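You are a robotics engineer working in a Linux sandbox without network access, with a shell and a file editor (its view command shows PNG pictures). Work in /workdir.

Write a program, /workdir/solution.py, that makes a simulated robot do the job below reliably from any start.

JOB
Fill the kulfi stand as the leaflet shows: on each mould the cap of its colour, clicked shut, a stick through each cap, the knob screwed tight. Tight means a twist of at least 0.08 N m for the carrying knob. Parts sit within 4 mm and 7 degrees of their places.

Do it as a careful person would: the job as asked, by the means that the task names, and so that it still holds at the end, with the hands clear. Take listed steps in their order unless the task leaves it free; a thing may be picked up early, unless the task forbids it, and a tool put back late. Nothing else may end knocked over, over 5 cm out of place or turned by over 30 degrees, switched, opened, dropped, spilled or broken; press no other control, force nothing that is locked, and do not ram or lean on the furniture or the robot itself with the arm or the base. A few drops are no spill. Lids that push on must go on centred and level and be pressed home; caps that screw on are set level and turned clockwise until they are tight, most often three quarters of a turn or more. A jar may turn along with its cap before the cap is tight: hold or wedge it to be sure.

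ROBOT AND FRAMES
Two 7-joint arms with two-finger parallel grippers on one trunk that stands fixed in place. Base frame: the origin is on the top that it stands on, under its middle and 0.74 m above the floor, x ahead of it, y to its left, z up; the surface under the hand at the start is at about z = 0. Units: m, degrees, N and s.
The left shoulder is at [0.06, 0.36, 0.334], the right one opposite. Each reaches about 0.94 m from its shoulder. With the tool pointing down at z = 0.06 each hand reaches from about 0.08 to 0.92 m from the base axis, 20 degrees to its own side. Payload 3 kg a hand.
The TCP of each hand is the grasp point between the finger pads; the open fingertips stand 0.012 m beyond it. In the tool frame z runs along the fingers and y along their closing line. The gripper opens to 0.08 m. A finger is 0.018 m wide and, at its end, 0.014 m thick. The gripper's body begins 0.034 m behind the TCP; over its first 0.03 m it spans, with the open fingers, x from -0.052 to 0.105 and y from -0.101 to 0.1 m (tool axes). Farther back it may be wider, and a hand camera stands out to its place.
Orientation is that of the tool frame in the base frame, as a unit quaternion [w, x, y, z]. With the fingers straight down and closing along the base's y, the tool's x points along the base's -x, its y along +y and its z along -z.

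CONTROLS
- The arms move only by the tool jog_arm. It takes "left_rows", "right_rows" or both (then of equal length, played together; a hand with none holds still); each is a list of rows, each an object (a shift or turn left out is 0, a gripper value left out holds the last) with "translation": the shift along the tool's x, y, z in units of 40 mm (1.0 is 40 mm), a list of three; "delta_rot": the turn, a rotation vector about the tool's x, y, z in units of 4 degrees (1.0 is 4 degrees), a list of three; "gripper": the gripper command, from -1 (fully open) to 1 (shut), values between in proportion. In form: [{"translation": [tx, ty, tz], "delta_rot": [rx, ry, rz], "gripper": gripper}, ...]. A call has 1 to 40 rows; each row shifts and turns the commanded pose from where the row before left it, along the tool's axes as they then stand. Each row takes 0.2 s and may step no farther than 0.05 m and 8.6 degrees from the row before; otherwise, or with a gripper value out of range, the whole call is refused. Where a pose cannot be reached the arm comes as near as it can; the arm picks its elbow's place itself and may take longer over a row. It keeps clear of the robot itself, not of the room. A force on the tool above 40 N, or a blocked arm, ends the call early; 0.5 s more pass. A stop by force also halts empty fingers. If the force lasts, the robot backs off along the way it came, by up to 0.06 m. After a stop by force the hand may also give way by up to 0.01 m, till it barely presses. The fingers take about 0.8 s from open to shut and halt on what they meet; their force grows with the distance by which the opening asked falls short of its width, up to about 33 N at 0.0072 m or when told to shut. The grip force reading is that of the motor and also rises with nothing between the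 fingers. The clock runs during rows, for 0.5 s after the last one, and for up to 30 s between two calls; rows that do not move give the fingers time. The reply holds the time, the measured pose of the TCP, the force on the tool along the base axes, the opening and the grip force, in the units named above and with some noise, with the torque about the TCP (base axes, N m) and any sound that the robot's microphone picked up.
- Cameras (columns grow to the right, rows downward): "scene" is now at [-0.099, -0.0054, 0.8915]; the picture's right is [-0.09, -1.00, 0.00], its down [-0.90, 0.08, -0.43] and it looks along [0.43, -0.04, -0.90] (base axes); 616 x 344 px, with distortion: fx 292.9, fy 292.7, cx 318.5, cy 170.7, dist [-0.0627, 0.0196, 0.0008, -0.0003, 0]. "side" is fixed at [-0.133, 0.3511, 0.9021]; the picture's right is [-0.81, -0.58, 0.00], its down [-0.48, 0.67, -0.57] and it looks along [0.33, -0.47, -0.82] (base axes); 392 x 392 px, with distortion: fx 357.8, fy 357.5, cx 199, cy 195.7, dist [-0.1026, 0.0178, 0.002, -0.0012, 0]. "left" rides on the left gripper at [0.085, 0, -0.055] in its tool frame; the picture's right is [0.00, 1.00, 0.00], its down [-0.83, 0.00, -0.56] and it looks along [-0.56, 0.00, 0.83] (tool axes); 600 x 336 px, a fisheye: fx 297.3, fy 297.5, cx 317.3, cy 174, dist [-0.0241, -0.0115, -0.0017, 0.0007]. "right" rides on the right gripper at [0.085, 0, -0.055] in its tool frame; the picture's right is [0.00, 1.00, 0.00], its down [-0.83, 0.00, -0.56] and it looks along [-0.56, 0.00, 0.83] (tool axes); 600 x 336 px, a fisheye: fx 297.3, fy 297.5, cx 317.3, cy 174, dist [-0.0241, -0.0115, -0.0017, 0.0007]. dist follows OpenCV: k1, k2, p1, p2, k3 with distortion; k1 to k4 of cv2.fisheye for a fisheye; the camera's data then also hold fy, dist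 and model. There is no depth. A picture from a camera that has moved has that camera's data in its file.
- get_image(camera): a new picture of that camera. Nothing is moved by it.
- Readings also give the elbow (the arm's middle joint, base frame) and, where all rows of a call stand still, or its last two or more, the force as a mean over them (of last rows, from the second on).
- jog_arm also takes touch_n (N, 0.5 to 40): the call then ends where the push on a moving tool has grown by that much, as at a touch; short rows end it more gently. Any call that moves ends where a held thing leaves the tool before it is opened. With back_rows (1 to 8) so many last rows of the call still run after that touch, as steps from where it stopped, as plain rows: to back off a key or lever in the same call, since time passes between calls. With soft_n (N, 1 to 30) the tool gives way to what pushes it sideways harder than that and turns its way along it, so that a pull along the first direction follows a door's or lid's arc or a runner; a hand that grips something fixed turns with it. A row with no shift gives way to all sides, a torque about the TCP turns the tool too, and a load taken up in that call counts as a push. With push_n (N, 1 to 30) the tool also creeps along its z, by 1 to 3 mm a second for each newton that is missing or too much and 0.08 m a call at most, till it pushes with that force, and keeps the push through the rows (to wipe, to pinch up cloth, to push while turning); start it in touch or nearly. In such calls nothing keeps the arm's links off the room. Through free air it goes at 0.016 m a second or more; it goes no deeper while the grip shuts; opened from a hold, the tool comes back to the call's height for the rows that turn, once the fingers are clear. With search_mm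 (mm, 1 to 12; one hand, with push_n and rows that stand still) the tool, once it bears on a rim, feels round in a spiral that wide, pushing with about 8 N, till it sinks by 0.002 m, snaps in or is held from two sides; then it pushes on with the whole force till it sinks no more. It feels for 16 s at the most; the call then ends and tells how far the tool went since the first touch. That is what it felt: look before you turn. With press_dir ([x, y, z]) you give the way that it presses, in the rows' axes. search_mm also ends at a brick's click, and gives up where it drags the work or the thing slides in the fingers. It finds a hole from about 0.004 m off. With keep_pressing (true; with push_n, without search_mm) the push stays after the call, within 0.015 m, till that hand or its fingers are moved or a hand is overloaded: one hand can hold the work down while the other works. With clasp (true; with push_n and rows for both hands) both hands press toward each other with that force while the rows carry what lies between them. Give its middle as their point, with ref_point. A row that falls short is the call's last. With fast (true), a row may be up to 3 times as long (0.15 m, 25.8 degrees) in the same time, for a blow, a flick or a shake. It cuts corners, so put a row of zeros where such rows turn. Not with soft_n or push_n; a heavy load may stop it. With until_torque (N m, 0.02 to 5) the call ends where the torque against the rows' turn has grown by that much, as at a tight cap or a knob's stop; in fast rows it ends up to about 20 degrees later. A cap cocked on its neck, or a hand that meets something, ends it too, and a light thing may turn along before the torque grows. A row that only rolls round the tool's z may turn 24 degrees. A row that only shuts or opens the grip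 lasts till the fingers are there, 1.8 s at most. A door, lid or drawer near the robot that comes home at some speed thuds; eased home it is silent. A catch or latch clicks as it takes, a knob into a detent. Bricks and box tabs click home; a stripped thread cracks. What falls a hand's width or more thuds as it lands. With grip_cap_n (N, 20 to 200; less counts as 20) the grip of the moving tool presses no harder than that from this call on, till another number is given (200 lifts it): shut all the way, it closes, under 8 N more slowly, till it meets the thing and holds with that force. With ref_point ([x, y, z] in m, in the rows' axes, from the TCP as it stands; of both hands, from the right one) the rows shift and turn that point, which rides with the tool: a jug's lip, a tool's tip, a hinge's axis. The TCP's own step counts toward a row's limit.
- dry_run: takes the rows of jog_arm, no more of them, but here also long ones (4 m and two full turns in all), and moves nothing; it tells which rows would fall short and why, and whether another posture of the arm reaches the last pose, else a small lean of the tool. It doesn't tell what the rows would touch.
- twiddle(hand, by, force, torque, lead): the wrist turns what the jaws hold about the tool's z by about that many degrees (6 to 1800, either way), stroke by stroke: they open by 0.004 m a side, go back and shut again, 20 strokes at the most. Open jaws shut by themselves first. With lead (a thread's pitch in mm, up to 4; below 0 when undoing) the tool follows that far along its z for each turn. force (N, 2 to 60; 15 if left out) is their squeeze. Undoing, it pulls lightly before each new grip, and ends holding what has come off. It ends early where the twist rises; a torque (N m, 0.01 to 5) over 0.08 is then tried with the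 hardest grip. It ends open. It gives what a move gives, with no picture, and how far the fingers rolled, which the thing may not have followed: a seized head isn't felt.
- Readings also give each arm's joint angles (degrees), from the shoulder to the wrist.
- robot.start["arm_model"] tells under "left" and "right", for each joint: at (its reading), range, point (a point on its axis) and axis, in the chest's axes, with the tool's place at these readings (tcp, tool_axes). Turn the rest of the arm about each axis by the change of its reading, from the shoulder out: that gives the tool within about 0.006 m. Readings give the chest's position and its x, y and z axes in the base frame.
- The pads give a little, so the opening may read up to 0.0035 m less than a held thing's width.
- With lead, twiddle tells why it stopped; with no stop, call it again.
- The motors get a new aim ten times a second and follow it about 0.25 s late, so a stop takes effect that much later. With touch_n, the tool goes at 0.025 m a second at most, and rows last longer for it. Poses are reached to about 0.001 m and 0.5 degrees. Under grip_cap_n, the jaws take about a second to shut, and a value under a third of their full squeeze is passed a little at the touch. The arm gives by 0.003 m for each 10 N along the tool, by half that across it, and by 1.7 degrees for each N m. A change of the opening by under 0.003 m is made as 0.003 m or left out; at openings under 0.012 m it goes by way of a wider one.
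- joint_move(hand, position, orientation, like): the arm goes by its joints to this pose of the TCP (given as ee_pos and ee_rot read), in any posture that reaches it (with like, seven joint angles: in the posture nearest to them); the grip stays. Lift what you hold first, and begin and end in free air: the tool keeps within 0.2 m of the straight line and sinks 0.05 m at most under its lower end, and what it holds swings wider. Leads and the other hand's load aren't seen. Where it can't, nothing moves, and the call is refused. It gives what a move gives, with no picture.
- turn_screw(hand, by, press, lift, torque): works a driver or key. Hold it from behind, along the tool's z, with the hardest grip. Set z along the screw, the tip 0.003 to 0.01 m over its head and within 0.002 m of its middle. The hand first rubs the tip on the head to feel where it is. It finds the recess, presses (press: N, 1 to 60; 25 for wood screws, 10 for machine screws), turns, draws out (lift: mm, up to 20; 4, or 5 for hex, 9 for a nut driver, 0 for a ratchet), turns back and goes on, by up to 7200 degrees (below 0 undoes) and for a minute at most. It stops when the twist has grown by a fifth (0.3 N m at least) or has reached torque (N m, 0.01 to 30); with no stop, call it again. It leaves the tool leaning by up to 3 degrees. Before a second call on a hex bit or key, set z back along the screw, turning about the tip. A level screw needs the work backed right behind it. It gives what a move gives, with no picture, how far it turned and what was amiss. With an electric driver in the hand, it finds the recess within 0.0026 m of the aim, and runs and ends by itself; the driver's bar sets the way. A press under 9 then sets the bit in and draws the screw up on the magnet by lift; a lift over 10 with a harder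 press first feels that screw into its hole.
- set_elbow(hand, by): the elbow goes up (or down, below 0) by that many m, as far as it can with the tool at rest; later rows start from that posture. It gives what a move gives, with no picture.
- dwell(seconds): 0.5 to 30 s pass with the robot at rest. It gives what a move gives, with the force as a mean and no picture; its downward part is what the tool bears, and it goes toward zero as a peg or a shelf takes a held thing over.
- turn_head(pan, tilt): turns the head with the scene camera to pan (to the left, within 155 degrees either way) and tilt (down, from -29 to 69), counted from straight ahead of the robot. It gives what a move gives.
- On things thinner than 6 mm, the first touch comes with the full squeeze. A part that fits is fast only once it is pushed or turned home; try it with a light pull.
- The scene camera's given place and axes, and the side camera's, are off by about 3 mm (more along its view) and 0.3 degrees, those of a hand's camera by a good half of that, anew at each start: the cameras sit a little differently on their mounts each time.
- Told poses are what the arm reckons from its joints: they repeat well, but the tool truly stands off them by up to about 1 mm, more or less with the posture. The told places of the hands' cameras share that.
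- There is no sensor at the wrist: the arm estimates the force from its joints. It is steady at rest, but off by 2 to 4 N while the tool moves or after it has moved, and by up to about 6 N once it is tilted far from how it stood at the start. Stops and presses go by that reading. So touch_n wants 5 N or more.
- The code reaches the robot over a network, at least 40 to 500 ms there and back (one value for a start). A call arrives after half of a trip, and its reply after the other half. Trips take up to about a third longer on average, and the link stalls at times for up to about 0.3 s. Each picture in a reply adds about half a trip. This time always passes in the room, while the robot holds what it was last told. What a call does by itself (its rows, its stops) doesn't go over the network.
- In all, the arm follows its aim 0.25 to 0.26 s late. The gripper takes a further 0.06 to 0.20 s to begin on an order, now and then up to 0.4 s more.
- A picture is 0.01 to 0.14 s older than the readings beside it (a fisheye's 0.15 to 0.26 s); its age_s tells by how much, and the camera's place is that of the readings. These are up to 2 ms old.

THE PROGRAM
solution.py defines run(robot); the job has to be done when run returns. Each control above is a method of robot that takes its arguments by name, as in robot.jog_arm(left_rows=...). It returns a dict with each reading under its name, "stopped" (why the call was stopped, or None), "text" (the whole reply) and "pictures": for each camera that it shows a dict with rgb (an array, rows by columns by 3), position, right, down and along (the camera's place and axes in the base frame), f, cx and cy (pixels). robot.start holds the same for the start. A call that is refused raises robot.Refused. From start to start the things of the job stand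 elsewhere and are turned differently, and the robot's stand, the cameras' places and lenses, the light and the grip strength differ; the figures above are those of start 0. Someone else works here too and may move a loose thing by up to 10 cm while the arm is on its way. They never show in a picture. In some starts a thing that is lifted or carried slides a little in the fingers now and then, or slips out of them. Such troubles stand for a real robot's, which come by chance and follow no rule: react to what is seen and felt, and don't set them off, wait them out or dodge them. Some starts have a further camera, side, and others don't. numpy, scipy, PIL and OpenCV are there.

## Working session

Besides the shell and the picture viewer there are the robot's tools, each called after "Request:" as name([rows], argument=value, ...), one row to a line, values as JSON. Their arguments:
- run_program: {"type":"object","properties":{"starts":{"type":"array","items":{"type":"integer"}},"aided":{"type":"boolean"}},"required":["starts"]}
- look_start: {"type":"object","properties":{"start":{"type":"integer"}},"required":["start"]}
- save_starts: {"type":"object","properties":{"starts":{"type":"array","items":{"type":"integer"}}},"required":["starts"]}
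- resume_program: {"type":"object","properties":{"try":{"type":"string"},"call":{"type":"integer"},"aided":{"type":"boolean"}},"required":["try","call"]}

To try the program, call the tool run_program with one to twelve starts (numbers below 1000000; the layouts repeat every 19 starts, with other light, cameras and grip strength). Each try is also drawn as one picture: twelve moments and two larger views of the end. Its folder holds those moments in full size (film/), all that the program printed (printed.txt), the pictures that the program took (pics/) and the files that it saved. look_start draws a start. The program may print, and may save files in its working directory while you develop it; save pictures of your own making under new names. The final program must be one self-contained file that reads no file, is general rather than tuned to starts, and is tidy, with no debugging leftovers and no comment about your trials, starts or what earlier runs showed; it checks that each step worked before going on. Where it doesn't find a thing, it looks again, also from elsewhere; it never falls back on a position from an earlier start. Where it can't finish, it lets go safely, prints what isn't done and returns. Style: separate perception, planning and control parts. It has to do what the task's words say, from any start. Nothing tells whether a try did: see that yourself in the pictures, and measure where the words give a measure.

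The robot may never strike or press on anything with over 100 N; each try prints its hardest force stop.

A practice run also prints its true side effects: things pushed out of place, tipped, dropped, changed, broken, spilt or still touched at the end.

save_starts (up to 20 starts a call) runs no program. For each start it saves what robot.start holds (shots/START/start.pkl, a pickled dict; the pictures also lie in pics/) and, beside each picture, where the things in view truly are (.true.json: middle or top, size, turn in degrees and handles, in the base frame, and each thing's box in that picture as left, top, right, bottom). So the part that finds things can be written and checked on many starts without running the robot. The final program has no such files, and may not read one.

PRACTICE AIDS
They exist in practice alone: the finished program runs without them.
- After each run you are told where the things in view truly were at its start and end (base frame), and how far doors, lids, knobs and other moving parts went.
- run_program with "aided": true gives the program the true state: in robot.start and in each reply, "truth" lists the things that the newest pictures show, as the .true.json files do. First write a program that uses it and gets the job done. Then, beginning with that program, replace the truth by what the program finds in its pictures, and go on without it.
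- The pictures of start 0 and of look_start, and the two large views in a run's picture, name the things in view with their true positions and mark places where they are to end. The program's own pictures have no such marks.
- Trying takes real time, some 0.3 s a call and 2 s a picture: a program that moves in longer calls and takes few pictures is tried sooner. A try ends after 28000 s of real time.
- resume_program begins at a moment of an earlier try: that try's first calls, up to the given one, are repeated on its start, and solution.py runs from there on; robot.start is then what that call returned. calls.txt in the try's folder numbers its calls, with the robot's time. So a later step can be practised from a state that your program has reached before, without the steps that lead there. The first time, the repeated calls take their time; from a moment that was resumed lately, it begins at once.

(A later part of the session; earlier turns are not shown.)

```bash
cd /workdir; cat src/f_job.py
```

```text
# ======================================================================================
# The job
# ======================================================================================

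SURVEY_PLACES = np.array([[0.39, 0.07, 0.35], [0.29, 0.21, 0.35], [0.39, 0.33, 0.35]])  # of the left hand
SURVEY_SHIFTS = np.array([[0.0, 0.0, 0.0], [-0.04, 0.05, -0.03], [0.03, -0.04, 0.03]])
TIGHT = 0.15  # N m
ATTEMPTS = 6


class Job:
    """Takes the parts to the stand one by one, with one hand at a time."""

    def __init__(self, robot):
        readings = dict(robot.start)
        self.hands = {side: Hand(robot, side, readings) for side in HANDS}
        for side, hand in self.hands.items():
            hand.other = self.hands[OTHER[side]]
            hand.arm = hand.arm.among(hand.other.arm.capsules(PARKED))
        self.arms = {side: hand.arm for side, hand in self.hands.items()}
        self.hand = self.hands["right"]
        self.scene = Scene()
        self.surveys = 0
        self.step = None
        self.tried = []  # the steps, hands and pitches that were tried
        self.sounds = {step: [] for step in STEPS}  # what was heard during each step
        self.faults = dict.fromkeys(STEPS, "not reached")  # the steps that are not done, and why

    def space(self, without=None):
        return Space(self.scene.assembly() + self.scene.loose_bodies(without), self.scene.trays, self.scene.leaflet)

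    # ---- looking about

    def get_ready(self):
        for hand in self.hands.values():
            hand.rise(0.34)
            hand.go(np.r_[min(hand.pose[0], 0.42), hand.pose[1:]])
            mount, support = find_mount(hand.look())
            if support > 0.4:
                hand.mount = mount
        self.use("left")

    def use(self, side):
        """Goes on with that hand; the other one is parked, unless it offers a part."""
        self.hand = self.hands[side]
        if not self.hand.other.held:
            self.hand.other.travel(PARKED, self.space())

    def survey(self):
        """Looks over the whole table with both hands, each time from other places."""
        places, views = SURVEY_PLACES + SURVEY_SHIFTS[self.surveys % len(SURVEY_SHIFTS)], []
        self.surveys += 1
        for side in sorted(HANDS, key=lambda side: side != self.hand.side):
            self.use(side)
            for place in places[::-1] if views else places:
                posture = plan_view(self.hand.arm, place * [1, 1 if side == "left" else -1, 1], self.space())
                if posture is not None:
                    self.hand.travel(posture, self.space())
                    views.append(self.hand.look())
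        self.scene.take_survey(views)

    # ---- taking, carrying and setting down

    def plan_for(self, part, aim, body=None):
        def bias(hand, pitch):
            return 0.8 * (hand != self.hand.side) + 0.7 * self.tried.count((self.step, hand, pitch)) ** 2

        return plan_pick(self.arms, self.space(part), part.kind, body or part.body, aim, bias)

    def approach(self, plan):
        """Brings the plan's hand high over the plan's pose."""
        self.use(plan.hand)
        self.hand.travel(plan.posture, self.space())
        self.hand.way_out = way_up(plan.pose, plan.sidestep, HOVER_HEIGHT)
        self.hand.go(self.hand.way_out[-1])

    def come_close(self, plan):
        """Goes on down to close over the plan's pose."""
        for corner in way_up(plan.pose, plan.sidestep, HOVER_HEIGHT)[-2:0:-1] + [lifted(plan.pose, CLOSE_OVER)]:
            self.hand.go(corner)

    def sight(self, part, plan, views):
        """Adds a view of a part to the views, and sets the plan's pose to where the part is now."""
        bearing = part.body.bearing
        views.append(self.hand.look())
        if not self.scene.track_part(views, part):
            raise Trouble(f"the {part.colour} {part.kind.name} is not where it was")
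        turn = wrap(part.body.bearing - bearing)
        yaw = plan.pose[3] + (turn if abs(turn) < 25 else 0.0)
        plan.pose = grasp_poses(part.body, plan.height, [yaw], plan.pose[4], self.scene.trays)[0]

    def grasp(self, part, plan):
        """Comes down on a part, looking twice on the way, and shuts the jaws on it."""
        self.tried.append((self.step, plan.hand, plan.pose[4]))
        self.approach(plan)
        hand, views = self.hand, []
        hand.grip(part.kind.opening)
        hand.go(lookout(plan, part.body.at(part.kind.rim[0]) if part.standing else plan.pose[:3]))
        self.sight(part, plan, views)
        self.come_close(plan)
        self.sight(part, plan, views)
        if hand.move(plan.pose, touch_n=GUARD) and hand.pose[2] > plan.pose[2] + 0.002:
            raise Trouble(f"the fingers met something beside the {part.colour} {part.kind.name}")
        self.scene.take_up(part)
        hand.seize(part, plan.height)

    def pick(self, part, plan):
        """Takes a loose part and lifts it clear of all else."""
        self.grasp(part, plan)
        self.hand.leave(carry_height(part.kind))
        self.hand.check_grip()

    def carry(self, aims):
        """Takes the lifted part over the aim that is best to reach; gives that aim."""
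        hand, kind, space, options = self.hand, self.hand.held.kind, self.space(), []
        for aim in aims:
            ends, costs = aim.poses(kind, hand.held.body, space)
            if len(ends):
                goals, costs = plan_carries(hand.arm, hand.posture[None], hand.pose[None], ends, costs, space)
                options.append((costs[0], goals[0], aim))
        cost, goal, aim = min(options, key=lambda option: option[0], default=(np.inf, None, None))
        if not np.isfinite(cost):
            raise Trouble(f"there is no way to carry the {kind.name}")
        hand.go(at_height(goal, hand.pose[2]), turn=goal[3] - hand.pose[3])
        hand.check_grip()
        return aim

    def set_down(self, places):
        """Stands the lifted part at one of the places."""
        hand, foot = self.hand, self.carry([aim_at_rest(place) for place in places]).foot
        with suppress(Trouble):
            hand.look_at_held()
        hand.check_grip()
        rest = pose_for(hand.held.body, foot, hand.pose[3])
        hand.go(lifted(rest, CLOSE_OVER + 0.01))
        hand.feel_down(rest)
        self.scene.loose.append(replace(hand.held, body=upright(hand.held.kind.shape, foot, foot[2])))
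        hand.release()
        hand.leave()

    def lay_back(self, plan):
        """Lays the held part back where that plan took it."""
        self.approach(plan)
        self.come_close(plan)
        self.hand.feel_down(plan.pose)
        self.hand.release()

    def hand_over(self, aim):
        """Holds the part upright between the arms, where the other hand takes it from above."""
        giver, part = self.hand, self.hand.held
        meeting = plan_handover(self.arms, giver.side, part.kind, part.body, aim, self.space())
        if meeting is None:
            raise Trouble(f"there is no way to hand the {part.kind.name} over")
        giver.travel(meeting[0], self.space())
        giver.check_grip()
        self.grasp(replace(part, body=giver.held_body()), meeting[1])
        giver.release()
        self.hand.leave()
        giver.go(backed_off(giver.pose))
        giver.travel(PARKED, self.space())
        self.hand.go(at_height(self.hand.pose, carry_height(part.kind)))
        self.hand.check_grip()

    def right(self, part, aim):
        """Gets a fallen part upright into a hand by way of the other one; tells whether there was a way to take it."""
        plan = self.plan_for(part, None)
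        if plan is None and part.kind is STICKS:
            part.body = Body(STICK, part.body.at(STICK.height), -part.body.axis)
            plan = self.plan_for(part, None)
        if plan is None:
            return False
        self.pick(part, plan)
        try:
            self.hand_over(aim)
        except Trouble:
            if self.hands[plan.hand].is_gripping():
                self.hand.leave()
                self.lay_back(plan)
            raise
        return True

    def shift(self, part, suits):
        """Moves a part to a free place that suits; tells whether there was a way."""
        for place in self.scene.free_places(part.kind, part):
            plan = suits(place) and self.plan_for(part, aim_at_rest(place))
            if plan:
                self.pick(part, plan)
                self.set_down([place])
                return True
        return False

    def make_way(self, part, aim):
        """For a part that can't go to its aim in one grasp: moves it to where it can, or else moves a neighbour off."""
        def distance(point):
            return np.linalg.norm((point - part.body.middle)[:2])

        neighbours = [other for other in self.scene.loose
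                      if other is not part and other.kind is not STICKS and distance(other.body.foot) < 0.13]
        if not (self.shift(part, lambda place: self.plan_for(part, aim, upright(part.kind.shape, place, place[2])))
                or any(self.shift(other, lambda place: distance(place) > 0.15)
                       for other in sorted(neighbours, key=lambda other: distance(other.body.foot)))):
            raise Trouble(f"there is no way to take the {part.colour} {part.kind.name}")

    def fetch(self, kind, colour):
        """Brings a part over its home on the stand."""
        if not self.scene.candidates(kind, colour):
            raise Trouble(f"the {kind.name} is not to be seen")
        aim = aim_at_home(kind, colour, self.scene)
        for _ in range(4):
            for part in self.scene.candidates(kind, colour):
                plan = self.plan_for(part, aim)
                if plan:
                    self.pick(part, plan)
                if plan or part.fallen and self.right(part, aim):
                    self.carry([aim])
                    return
            self.make_way(part, aim)
        raise Trouble(f"the {kind.name} is hemmed in")

    # ---- fitting

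    def check_stand(self, view, held=()):
        if not self.scene.track_stand(view, held):
            raise Trouble("the stand is not where it was")

    def line_up(self, colour):
        """Brings the held part's foot close over its place on the stand; gives the pose that has it home."""
        hand, kind = self.hand, self.hand.held.kind
        for attempt in range(5):
            view, body = hand.look_at_held()
            self.check_stand(view, [body])
            foot, receiver = self.scene.home(kind, colour).foot, self.scene.receiver(kind, colour)
            if receiver and attempt:
                found, support = self.scene.locate(view, receiver, [body])
                if support >= LEAST_SUPPORT:
                    foot[:2] = found.foot[:2]
            home = pose_for(hand.held.body, foot, hand.pose[3])
            if self.space().hand_gap(home[None], kind.opening)[0] < 0.0:
                raise Trouble(f"the {kind.name} has slid so far that the hand has no room at the stand")
            hand.go(lifted(home, waiting_height(kind) - kind.seat))
            if attempt and np.linalg.norm((foot - body.foot)[:2]) < 0.0015:
                break
        return home

    def lower(self, home):
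        """Lowers the held part to its home, feeling round where it catches on a rim; tells whether it got there."""
        hand, kind = self.hand, self.hand.held.kind
        for level in (*kind.ledges, kind.seat):
            if hand.held_body().foot[2] < level - 0.003 or not hand.feel_down(lifted(home, level - kind.seat)):
                continue
            hand.check_grip()
            foot = hand.held_body().foot
            if foot[2] > kind.seat + kind.short and abs(foot[2] - level) < 0.004:
                hand.press(8, 2, search_mm=3)
                hand.check_grip()
                foot = hand.held_body().foot
                home = np.r_[hand.pose[:2], home[2:]]
            if foot[2] <= kind.seat + kind.short or foot[2] > level - 0.003:
                return foot[2] <= kind.seat + kind.short
        return False

    def put_on(self, kind, colour):
        """Brings a part to the stand and lets go of it in its place."""
        self.fetch(kind, colour)
        hand = self.hand
        for _ in range(3):
            home = self.line_up(colour)
            if self.lower(home) or kind is not STICKS and hand.look_at_held()[1].foot[2] <= kind.seat + kind.short:
                foot = hand.held_body().foot
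                hand.release()
                self.scene.fitted.append((kind, colour))
                return foot
            hand.rise(home[2] + waiting_height(kind) - kind.seat)
        raise Trouble(f"the {kind.name} did not go into its place")

    def check_home(self, kind, colour, short=0.0):
        """Looks whether a part is in its home, or at most that far short of it; notes and tells that."""
        view, scene = self.hand.look(), self.scene
        scene.fitted = [step for step in scene.fitted if step != (kind, colour)]
        self.check_stand(view)
        if scene.shows_at_home(view, kind, colour, short):
            scene.fitted.append((kind, colour))
        return (kind, colour) in scene.fitted

    def finds_at_home(self, kind, colour):
        """Brings an empty hand over a part's home; tells whether the part is in it."""
        plan = self.plan_for(Part(kind, colour, self.scene.home(kind, colour)), aim_at_home(kind, colour, self.scene))
        if plan is None:
            raise Trouble(f"there is no way to the {kind.name}")
        self.approach(plan)
        self.hand.grip(kind.opening)
        return self.check_home(kind, colour, kind.short)

    def fingertips_onto(self, point, opening):
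        """Sets the fingertips on a level top at the point; gives how much higher than that they meet it."""
        top = np.r_[point + FINGERTIP * UP, self.hand.pose[3], 0.0]
        self.hand.go(lifted(top, 0.01))
        self.hand.grip(opening)
        if not self.hand.feel_down(top):
            raise Trouble("the fingertips met nothing")
        return self.hand.pose[2] - top[2]

    def click_shut(self, foot):
        for _ in range(2):
            self.fingertips_onto(np.r_[foot[:2], CAPS.seat + CAPS.rim[0]], 0.023)
            self.hand.press(30, 2.4)
            if any("snap" in sound for sound in self.hand.sounds):
                return
        raise Trouble("the cap did not click")

    def screw_tight(self, foot):
        self.hand.go([*foot + KNOBS.grasp * UP, self.hand.pose[3], 0.0])
        if not any(self.hand.screw(900, TIGHT) for _ in range(5)):
            raise Trouble("the knob did not come tight")
        if self.fingertips_onto(np.r_[self.hand.pose[:2], KNOBS.seat + KNOB.height], 0.012) > 0.005:
            raise Trouble("the knob has jammed before it was down")

    def take_step(self, kind, colour):
        """Puts a part on, unless it was set on before or has fallen into its home, and makes it fast."""
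        if self.scene.stand is None:
            raise Trouble("the stand is not to be seen")
        if ((kind, colour) in self.scene.fitted or self.scene.lacks(kind, colour)) and self.finds_at_home(kind, colour):
            foot = self.scene.home(kind, colour).foot
        else:
            foot = self.put_on(kind, colour)
        if kind is CAPS:
            self.click_shut(foot)
        if kind is KNOBS:
            self.screw_tight(foot)
        self.hand.leave()
        if not self.check_home(kind, colour):
            raise Trouble(f"the {kind.name} is not to be seen on the stand")

    # ---- the whole

    def let_go(self):
        """Ends with the hands empty and clear of the work; what is still held is stood at a free place."""
        if self.hand.is_gripping():
            with suppress(Trouble):
                self.hand.leave(carry_height(self.hand.held.kind))
                self.use(self.hand.side)
                self.set_down(self.scene.free_places(self.hand.held.kind))
        for hand in (self.hand, self.hand.other):
            if hand.held:
                hand.release()
            hand.leave()

    def attempt(self, kind, colour):
        """Takes a step; after a trouble it lets go and looks about anew."""
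        self.step = kind, colour
        for hand in self.hands.values():
            hand.sounds = self.sounds[kind, colour]
        try:
            self.take_step(kind, colour)
            del self.faults[kind, colour]
        except Trouble as trouble:
            print(f"{colour} {kind.name}: {trouble}; looking again")
            self.faults[kind, colour] = str(trouble)
            for remedy in (self.let_go, self.survey):
                with suppress(Trouble):
                    remedy()

    def do(self):
        """Takes the leaflet's steps kind by kind; one that fails comes again after the others of its kind."""
        self.get_ready()
        self.survey()
        for kind in KINDS:
            for colour in ATTEMPTS * [colour for step_kind, colour in STEPS if step_kind is kind]:
                if (BELOW.get(kind), colour) in self.faults:
                    self.faults[kind, colour] = f"its {BELOW[kind].name} is not done"
                elif (kind, colour) in self.faults:
                    self.attempt(kind, colour)
        self.hand.travel(PARKED, self.space())


def run(robot):
    job = Job(robot)
    try:
        job.do()
    except Trouble as trouble:
        print(f"Stopped: {trouble}")
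    for (kind, colour), fault in job.faults.items():
        print(f"Not done: {colour} {kind.name} ({fault})")
```

```bash
cd /workdir; cat src/a_model.py src/b_vision.py
```

```text
"""Fills the kulfi stand as its leaflet shows: moulds, caps, knob, sticks.

The parts of this file: the model of the things, perception, planning, control, and the job.
Lengths are in metres and angles in degrees; places are in the base frame unless told otherwise.
"""
from contextlib import suppress
from copy import copy
from dataclasses import dataclass, replace

import cv2
import numpy as np
from scipy.optimize import linear_sum_assignment
from scipy.spatial.transform import Rotation

# ======================================================================================
# Model: the things of the job and the hand
# ======================================================================================

HANDS = ("left", "right")
OTHER = {"left": "right", "right": "left"}
UP = np.array([0.0, 0.0, 1.0])
FINGERTIP = 0.012  # how far the fingers reach beyond the TCP
FINGER_WIDTH = 0.018
FALLEN, UPSIDE_DOWN = 10.0, 155.0  # the tilts from which a part counts as such

# The leaflet's view from above, counter-clockwise from the ring at the front.
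COLOURS = ("yellow", "green", "pink", "white", "purple")


@dataclass(frozen=True)
class Shape:
    """A round solid, as (height, radius) pairs measured from its foot."""
    outline: tuple            # its outer profile, from the bottom up
    circles: tuple            # the rims and colour borders that show in a picture
    flanks: tuple = ()        # the pieces of the outline whose sides show as straight edges
    bore: tuple = (1.0, 0.0)  # hollow from this height up, within this radius

    @property
    def height(self):
        return self.outline[-1][0]

    @property
    def radius(self):
        return max(r for _, r in self.outline)

    def width_at(self, height):
        """What the jaws read when they hold it at that height."""
        return 2 * np.interp(height + np.linspace(-0.008, 0.008, 9), *zip(*self.outline)).max() - 0.0005


MOULD = Shape(outline=((0.0, 0.0125), (0.051, 0.0188), (0.071, 0.021), (0.088, 0.021)),
              circles=((0.088, 0.021), (0.071, 0.021), (0.051, 0.0188), (0.0, 0.0125)),
              flanks=(0, 1, 2), bore=(0.075, 0.0203))
CAP = Shape(outline=((0.0, 0.025), (0.013, 0.025), (0.0131, 0.008), (0.023, 0.008)),
            circles=((0.0, 0.025), (0.0, 0.0218), (0.013, 0.025), (0.023, 0.008), (0.0131, 0.008), (0.021, 0.0035)),
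            flanks=(0, 2), bore=(0.0, 0.0))
KNOB = Shape(outline=((0.0, 0.0077), (0.0204, 0.0077), (0.0205, 0.0164), (0.030, 0.0164), (0.0315, 0.013)),
             circles=((0.0, 0.0077), (0.0205, 0.0165), (0.0305, 0.016)), flanks=(0, 2))
STICK = Shape(outline=((0.0, 0.003), (0.14, 0.003)), circles=((0.0, 0.003), (0.14, 0.003)), flanks=(0,))
STICK_SIDES = replace(STICK, circles=())
STICK_BEVEL = 0.001
HOLDER = Shape(outline=((0.0, 0.01), (0.029, 0.01)), circles=((0.0, 0.01), (0.029, 0.01)), flanks=(0,))
DISC = Shape(outline=((0.0, 0.092), (0.009, 0.092)), circles=((0.0, 0.092), (0.009, 0.092)))
RING = Shape(outline=((0.046, 0.0214), (0.054, 0.0214)),
             circles=((0.046, 0.0214), (0.054, 0.0214), (0.046, 0.0178)), bore=(0.0, 0.0178))
CUP = Shape(outline=((0.009, 0.016), (0.017, 0.016)), circles=((0.017, 0.016), (0.017, 0.0137)), bore=(0.0, 0.0137))
POST = Shape(outline=((0.009, 0.006), (0.135, 0.006), (0.1351, 0.003), (0.147, 0.003)),
             circles=((0.135, 0.006), (0.147, 0.003)), flanks=(0, 2))
RING_CIRCLE = 0.064
TRAY_SIZE = np.array([0.315, 0.296])
TRAY_FLOOR, TRAY_RIM = 0.004, 0.012
LEAFLET_WIDTH = 0.44


@dataclass(frozen=True, eq=False)
class Patch:
    """Circles round a part's axis on which it shows its colour, and how that looks against the fingers' grey."""
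    heights: tuple
    radius: float
    tints: dict       # by colour: log(red / green) and log(yellow / blue)
    lightness: tuple  # the least and the most, as the log of a ratio


KULFI = Patch((0.088,), 0.008, lightness=(-0.4, 1.0),
              tints={"yellow": (0.18, 0.88), "green": (-0.11, 0.40), "pink": (0.30, 0.10),
                     "white": (0.07, 0.15), "purple": (0.28, -0.20)})
PLASTIC = Patch((0.013,), 0.017, lightness=(-0.6, 1.0),
                tints={"yellow": (0.23, 1.25), "green": (-0.52, 0.32), "pink": (0.59, 0.08),
                       "white": (0.03, 0.05), "purple": (0.43, -0.42)})
BLACK = Patch((0.030,), 0.008, lightness=(-3.0, -0.6), tints={"black": (0.0, 0.0)})
BAMBOO = Patch(tuple(np.linspace(0.05, 0.13, 9)), 0.0, lightness=(-0.8, 1.0), tints={"bamboo": (0.2, 0.5)})


@dataclass(frozen=True, eq=False)
class Kind:
    """What the parts of one kind share. Heights are measured from the part's foot."""
    name: str
    shape: Shape
    rim: tuple       # (height, radius) of the circle by which it is found from above
    top: Patch       # its colour when it stands
    side: Patch      # its colour when it has fallen
    tilts: tuple     # the tilts at which it comes to rest when it falls
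    grasp: float     # where the TCP is when it is held
    handles: tuple   # where the TCP may be when it is held for the other hand to take
    opening: float   # how far the jaws open round it
    seat: float      # how high its foot stands above the table when it is home
    short: float     # how far short of that it may rest when it has just been set on
    ledges: tuple    # the heights above the table of the rims that its foot must pass, from the top down


MOULDS = Kind("mould", MOULD, rim=(0.088, 0.021), top=KULFI, side=replace(PLASTIC, heights=(0.061,), radius=0.02),
              tilts=(83,), grasp=0.079, handles=(0.04, 0.028, 0.016), opening=0.064,
              seat=0.012, short=0.003, ledges=(0.054, 0.017))
CAPS = Kind("cap", CAP, rim=(0.013, 0.025), top=PLASTIC, side=replace(PLASTIC, heights=(0.007,), radius=0.013),
            tilts=(29, 180), grasp=0.0145, handles=(0.0,), opening=0.068,
            seat=0.090, short=0.005, ledges=(0.100,))
KNOBS = Kind("knob", KNOB, rim=(0.028, 0.016), top=BLACK, side=replace(BLACK, heights=(0.023,), radius=0.007),
             tilts=(62, 180), grasp=0.0245, handles=(0.003,), opening=0.054,
             seat=0.135, short=0.009, ledges=(0.147,))
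STICKS = Kind("stick", STICK, rim=(0.029, 0.01), top=BAMBOO, side=BAMBOO,
              tilts=(90,), grasp=0.131, handles=(0.06, 0.04, 0.02), opening=0.028,
              seat=0.016, short=0.006, ledges=(0.113,))
KINDS = (MOULDS, CAPS, KNOBS, STICKS)
BELOW = {CAPS: MOULDS, STICKS: CAPS}

# The job's steps in the leaflet's order: a kind of part, and the colour of its place.
STEPS = ([(MOULDS, colour) for colour in COLOURS] + [(CAPS, colour) for colour in COLOURS] + [(KNOBS, "black")]
         + [(STICKS, colour) for colour in COLOURS])


def unit(v):
    return v / np.maximum(np.linalg.norm(v, axis=-1, keepdims=True), 1e-12)


def heading(angle):
    return np.stack([np.cos(np.radians(angle)), np.sin(np.radians(angle))], -1)


@dataclass
class Body:
    """A shape at a place: its foot and the direction of its axis."""
    shape: Shape
    foot: np.ndarray
    axis: np.ndarray

    def at(self, height):
        return self.foot + height * self.axis

    @property
    def middle(self):
        return self.at(self.shape.height / 2)

    @property
    def tilt(self):
        return np.degrees(np.arccos(np.clip(self.axis[2], -1, 1)))

    @property
    def bearing(self):
        """The direction in which it leans or lies; 0 where it stands on either end."""
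        return np.degrees(np.arctan2(self.axis[1], self.axis[0])) * (FALLEN < self.tilt < UPSIDE_DOWN)

    def columns(self):
        """Upright columns (x, y, radius, top) that together cover it."""
        sin, radius = np.hypot(*self.axis[:2]), self.shape.radius
        ends = self.at(np.linspace(0, self.shape.height, 2 + int(self.shape.height * sin / 0.012))[:, None])
        return [(*(first + last)[:2] / 2, radius + np.linalg.norm((last - first)[:2]) / 2,
                 max(first[2], last[2]) + radius * sin) for first, last in zip(ends, ends[1:])]

    def ring(self, height, radius):
        """Points on a circle round the axis."""
        side = unit(np.cross(self.axis, np.eye(3)[np.abs(self.axis).argmin()]))
        return self.at(height) + radius * heading(np.arange(0, 360, 22.5)) @ [side, np.cross(self.axis, side)]

    def moved(self, motion):
        rot, shift = motion
        return Body(self.shape, rot @ self.foot + shift, rot @ self.axis)

    def contains(self, points, skin=0.0004):
        """Whether the points lie inside the solid by more than the skin."""
        rel = points - self.foot
        height = rel @ self.axis
        radius = np.sqrt(np.maximum((rel ** 2).sum(-1) - height ** 2, 0.0))
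        heights, radii = zip(*self.shape.outline)
        hollow = (height > self.shape.bore[0]) & (radius < self.shape.bore[1] + skin)
        return ((height > heights[0] + skin) & (height < heights[-1] - skin)
                & (radius < np.interp(height, heights, radii) - skin) & ~hollow)

    def contour(self, eye, spacing):
        """Points on the body's edges as seen from the eye, and the edges' directions there."""
        rel = eye - self.foot
        eye_height = rel @ self.axis
        sideways = rel - eye_height * self.axis
        front = unit(sideways + 1e-9)
        side = np.cross(self.axis, front)
        points, tangents = [], []
        for height, radius in self.shape.circles:
            count = int(np.clip(2 * np.pi * radius / spacing, 10, 120))
            angle = np.linspace(0, 2 * np.pi, count, endpoint=False)[:, None]
            points.append(self.at(height) + radius * (np.cos(angle) * front + np.sin(angle) * side))
            tangents.append(np.cos(angle) * side - np.sin(angle) * front)
        for i in self.shape.flanks:
            (low, low_radius), (high, high_radius) = self.shape.outline[i:i + 2]
            slope = (high_radius - low_radius) / (high - low)
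            cos = (low_radius + slope * (eye_height - low)) / max(np.linalg.norm(sideways), 1e-6)
            if abs(cos) >= 1:
                continue
            for sin in (-np.sqrt(1 - cos ** 2), np.sqrt(1 - cos ** 2)):
                out = cos * front + sin * side
                start, end = self.at(low) + low_radius * out, self.at(high) + high_radius * out
                seen_length = np.linalg.norm(np.cross(end - start, unit(eye - (start + end) / 2)))
                count = max(int(seen_length / spacing), 1)
                points.append(start + (end - start) * ((np.arange(count) + 0.5) / count)[:, None])
                tangents.append(np.tile(unit(end - start), (count, 1)))
        return np.vstack(points), np.vstack(tangents)


# ======================================================================================
# Perception: pictures, edges, and the fitting of bodies to them
# ======================================================================================

CAMERA_MOUNT = np.array([0.085, 0.0, -0.055])
CAMERA_AXES = np.array([[0.0, 1.0, 0.0], [-0.8269, 0.0, -0.5624], [-0.5624, 0.0, 0.8269]])
# One finger's corners (x, y beyond the pad's face, z) and the straight edges of its pad, tool axes.
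FINGER_CORNERS = np.array([[x, y, z] for x in (-0.0105, 0.0105) for y, z in
                           ((0.0, 0.012), (0.0145, 0.012), (0.0, -0.007), (0.034, -0.022), (0.012, -0.034),
                            (0.034, -0.034))])
PAD_EDGES = np.array([[(0.0088, 0.002, 0.01035), (0.0088, 0.00862, 0.01035)],
                      [(0.0088, 0.00962, 0.00885), (0.0088, 0.00962, -0.00419)],
                      [(0.0068, 0.00761, -0.00569), (-0.0068, 0.00761, -0.00569)],
                      [(-0.0088, 0.002, -0.00467), (-0.0088, 0.00762, -0.00467)]])
STILL = (np.eye(3), np.zeros(3))
TRIALS = np.random.default_rng(0).standard_normal((1200, 6))


class View:
    """A picture of a hand camera, with the place it was taken from."""

    def __init__(self, picture, tcp, opening, mount):
        self.rgb = np.asarray(picture["rgb"], np.float32)
        self.axes = np.array([picture["right"], picture["down"], picture["along"]], float)
        self.focal = np.array([picture["f"], picture["fy"]], float)
        self.centre = np.array([picture["cx"], picture["cy"]], float)
        self.distortion = np.array(picture["dist"], float)
        self.tcp = np.array(tcp, float)
        self.tool = self.axes.T @ CAMERA_AXES
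        self.eye = self.tcp + self.tool @ mount
        self.opening = opening
        smooth = cv2.GaussianBlur(self.rgb, (0, 0), 0.7)
        self.gradient = [cv2.Scharr(smooth, cv2.CV_32F, dx, 1 - dx) / 32 for dx in (1, 0)]
        grain = np.median(np.linalg.norm(self.gradient[0], axis=2))
        self.faint = 1.2 + 1.5 * grain
        self.free = self._free_pixels()

    @property
    def pixels(self):
        return np.indices(self.rgb.shape[1::-1]).T

    def _free_pixels(self):
        """Where the picture shows the room: inside the lens's circle and beside the fingers."""
        free = np.zeros(self.rgb.shape[:2], np.uint8)
        cv2.circle(free, tuple(int(c) for c in self.centre), int(self.focal[0]), 1, -1)
        free[:2], free[-2:], free[:, :2], free[:, -2:] = 0, 0, 0, 0
        for side in (-1, 1):
            corners = (FINGER_CORNERS + [0, self.opening / 2, 0]) * [1, side, 1]
            outline = self.project(self.tcp + corners @ self.tool.T)
            cv2.fillConvexPoly(free, cv2.convexHull(np.round(outline).astype(np.int32)), 0)
        return free.astype(bool)

    def project(self, points):
        local = (points - self.eye) @ self.axes.T
        off_axis = np.hypot(local[..., 0], local[..., 1]) + 1e-12
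        angle = np.arctan2(off_axis, local[..., 2])
        bent = angle * np.polyval([*self.distortion[::-1], 1.0], np.minimum(angle, 1.3) ** 2)
        return local[..., :2] * (bent / off_axis)[..., None] * self.focal + self.centre

    def rays(self, pixels):
        flat = (pixels - self.centre) / self.focal
        bent = np.linalg.norm(flat, axis=-1) + 1e-12
        angle = bent
        for _ in range(4):
            angle = bent / np.polyval([*self.distortion[::-1], 1.0], angle ** 2)
        return np.concatenate([flat * (np.sin(angle) / bent)[..., None], np.cos(angle)[..., None]], -1) @ self.axes

    def on_plane(self, pixels, height):
        rays = self.rays(pixels)
        return self.eye + rays * ((height - self.eye[2]) / np.minimum(rays[..., 2], -1e-3))[..., None]

    def shows(self, points, bodies=()):
        """Which of the points are in the picture and hidden neither by a finger nor by a body."""
        column, row = np.round(self.project(points)).astype(int).T
        seen = self.free[np.clip(row, 0, self.free.shape[0] - 1), np.clip(column, 0, self.free.shape[1] - 1)]
        towards = unit(self.eye - points)
        for body in bodies:
            reach = np.hypot(body.shape.height / 2, body.shape.radius)
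            middle = body.middle - points
            along = (middle * towards).sum(1)
            near = seen & (along > -reach) & (np.linalg.norm(np.cross(middle, towards), axis=1) < reach)
            if near.any():
                steps = np.maximum(along[near, None] + np.arange(-reach, reach, 0.0012), 0.0)
                seen[near] = ~body.contains(points[near, None] + steps[..., None] * towards[near, None]).any(1)
        return seen

    def sample(self, image, pixels):
        pixels = pixels.astype(np.float32)
        return cv2.remap(image, pixels[..., 0], pixels[..., 1], cv2.INTER_LINEAR)

    def tints(self, pixels):
        """The colours at the pixels against the fingers' grey: two log ratios of the channels, and the lightness."""
        fingers = np.array([[0.0088, side * (self.opening / 2 + 0.012), z]
                            for side in (-1, 1) for z in (-0.002, 0.002, 0.005, 0.008)])
        grey = np.median(self.sample(self.rgb, self.project(self.tcp + fingers @ self.tool.T)[None])[0], 0)
        red, green, blue = np.moveaxis(np.log((self.sample(self.rgb, pixels) + 5) / (grey + 5)), -1, 0)
        return np.stack([red - green, (red + green) / 2 - blue, (red + green + blue) / 3], -1)

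    def edges_across(self, pixels, normals, reach, keep=6):
        """The offsets (px) along each normal at which an edge crosses it, and how clear each is (0 to 1)."""
        offsets = np.arange(-reach - 1, reach + 1.01, 0.5)
        along = normals[:, ::-1] * [1, -1]
        line = pixels[:, None] + offsets[:, None] * normals[:, None]
        gx, gy = (sum(self.sample(g, line + k * along[:, None]) for k in (-1, 0, 1)) / 3 for g in self.gradient)
        across = np.linalg.norm(gx * normals[:, None, :1] + gy * normals[:, None, 1:], axis=2)
        lengthwise = np.linalg.norm(gx * along[:, None, :1] + gy * along[:, None, 1:], axis=2)
        smooth = across[:, :-2] + 2 * across[:, 1:-1] + across[:, 2:]
        before, here, after = smooth[:, :-2], smooth[:, 1:-1], smooth[:, 2:]
        strength = np.maximum(across - 1.5 * lengthwise, 0)[:, 2:-2] * ((here > before) & (here >= after))
        place = offsets[2:-2] + 0.25 * (before - after) / np.minimum(before - 2 * here + after, -1e-6)
        best = np.argsort(-strength, axis=1)[:, :keep]
        strength = np.take_along_axis(strength, best, 1)
        return np.take_along_axis(place, best, 1), strength ** 2 / (strength ** 2 + self.faint ** 2)


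def visible_contour(view, bodies, others=()):
    """The edge points of the bodies that the view shows, with the edges' directions."""
    spacing = 3.5 * np.linalg.norm(bodies[0].middle - view.eye) / view.focal[0]
    points, tangents = (np.vstack(part) for part in zip(*(body.contour(view.eye, spacing) for body in bodies)))
    seen = view.shows(points, [*bodies, *others])
    return points[seen], tangents[seen]


def edge_readings(view, points, tangents, reach):
    """For contour points: how many pixels each moves across its edge per metre, and the edges found beside it."""
    pixels = view.project(points)
    normals = unit(view.project(points + 1e-5 * tangents) - pixels)[:, ::-1] * [1, -1]
    pull = np.stack([((view.project(points + 1e-5 * axis) - pixels) * normals).sum(1) / 1e-5 for axis in np.eye(3)], 1)
    return points, pull, *view.edges_across(pixels, normals, reach)


def fit_motion(views, contour, pivot, frame, spread, reach):
    """The rigid motion that lays a contour onto the pictures' edges, and the share of it that they bear out.

    contour(view, motion) gives points and directions. spread tells how far the motion is expected to go: three
    shifts along the frame's axes (m) and three turns about them through the pivot (degrees). The search
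    begins reach pixels wide and narrows down.
    """
    scale = np.r_[spread[:3], np.radians(spread[3:])]
    state, motion, support = np.zeros(6), STILL, 0.0
    widths = [w for w in (3.0, 1.6, 0.9) if w <= reach / 3.5] + [0.6, 0.6]
    for width in widths:
        contours = [(view, *contour(view, motion)) for view in views]
        readings = [edge_readings(*each, reach) for each in contours if len(each[1]) >= 12]
        if not readings:
            return motion, 0.0
        points, pull, offsets, clarity = (np.vstack(part) for part in zip(*readings))
        lever = points - (motion[0] @ pivot + motion[1])
        jacobian = np.hstack([pull @ frame, np.cross(lever, pull) @ frame]) * scale
        weight = 60.0 / len(points)
        step = np.zeros(6)
        if width > 0.6:
            stiffness = jacobian.T @ jacobian / len(points) / (0.4 * reach) ** 2 + np.eye(6) / 1.5 ** 2
            trials = np.vstack([step, TRIALS @ np.linalg.cholesky(np.linalg.inv(stiffness)).T * (scale > 0)])
            miss = ((trials @ jacobian.T)[..., None] - offsets).astype(np.float32) / width
            score = (clarity * np.maximum(1 - miss ** 2 / 6, 0) ** 3).max(2).sum(1)
            step = trials[np.argmax(weight * score - 0.5 * ((state + trials) ** 2).sum(1))]
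        for _ in range(4):
            miss = offsets - (jacobian @ step)[:, None]
            match = clarity * np.exp(-0.5 * (miss / width) ** 2)
            miss = np.take_along_axis(miss, match.argmax(1)[:, None], 1)[:, 0]
            trust = match.max(1) * weight / width ** 2
            step = step + np.linalg.solve(jacobian.T @ (jacobian * trust[:, None]) + np.eye(6),
                                          jacobian.T @ (trust * miss) - state - step)
        state = state + step
        rot = Rotation.from_rotvec(frame @ (state * scale)[3:]).as_matrix()
        motion = rot, pivot + frame @ (state * scale)[:3] - rot @ pivot
        support, reach = match.max(1).mean(), max(2.5 * width, 2.0)
    return motion, support


def fit_bodies(views, bodies, spread, reach, others=(), pivot=None, frame=np.eye(3)):
    """Fits bodies that move as one; gives their motion and the share of their contour that is borne out."""
    def contour(view, motion):
        return visible_contour(view, [body.moved(motion) for body in bodies], others)

    return fit_motion(views, contour, bodies[0].foot if pivot is None else pivot, frame, np.array(spread), reach)


def find_mount(view):
    """Where the camera truly sits in the tool's axes, from where the finger pads show; and the fit's support."""
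    share = np.linspace(0, 1, 10)[:, None, None]
    pad = (PAD_EDGES[:, 0] + share * (PAD_EDGES[:, 1] - PAD_EDGES[:, 0])).reshape(-1, 3) + [0, view.opening / 2, 0]
    along = np.tile(unit(PAD_EDGES[:, 1] - PAD_EDGES[:, 0]), (10, 1))
    points = view.tcp + np.vstack([pad, pad * [1, -1, 1]]) @ view.tool.T
    tangents = np.vstack([along, along * [1, -1, 1]]) @ view.tool.T
    (_, shift), support = fit_motion([view], lambda _, motion: (points + motion[1], tangents), view.tcp, view.tool,
                                     np.array([0.002, 0.002, 0.002, 0, 0, 0]), 20)
    return (view.eye - shift - view.tcp) @ view.tool, support
```

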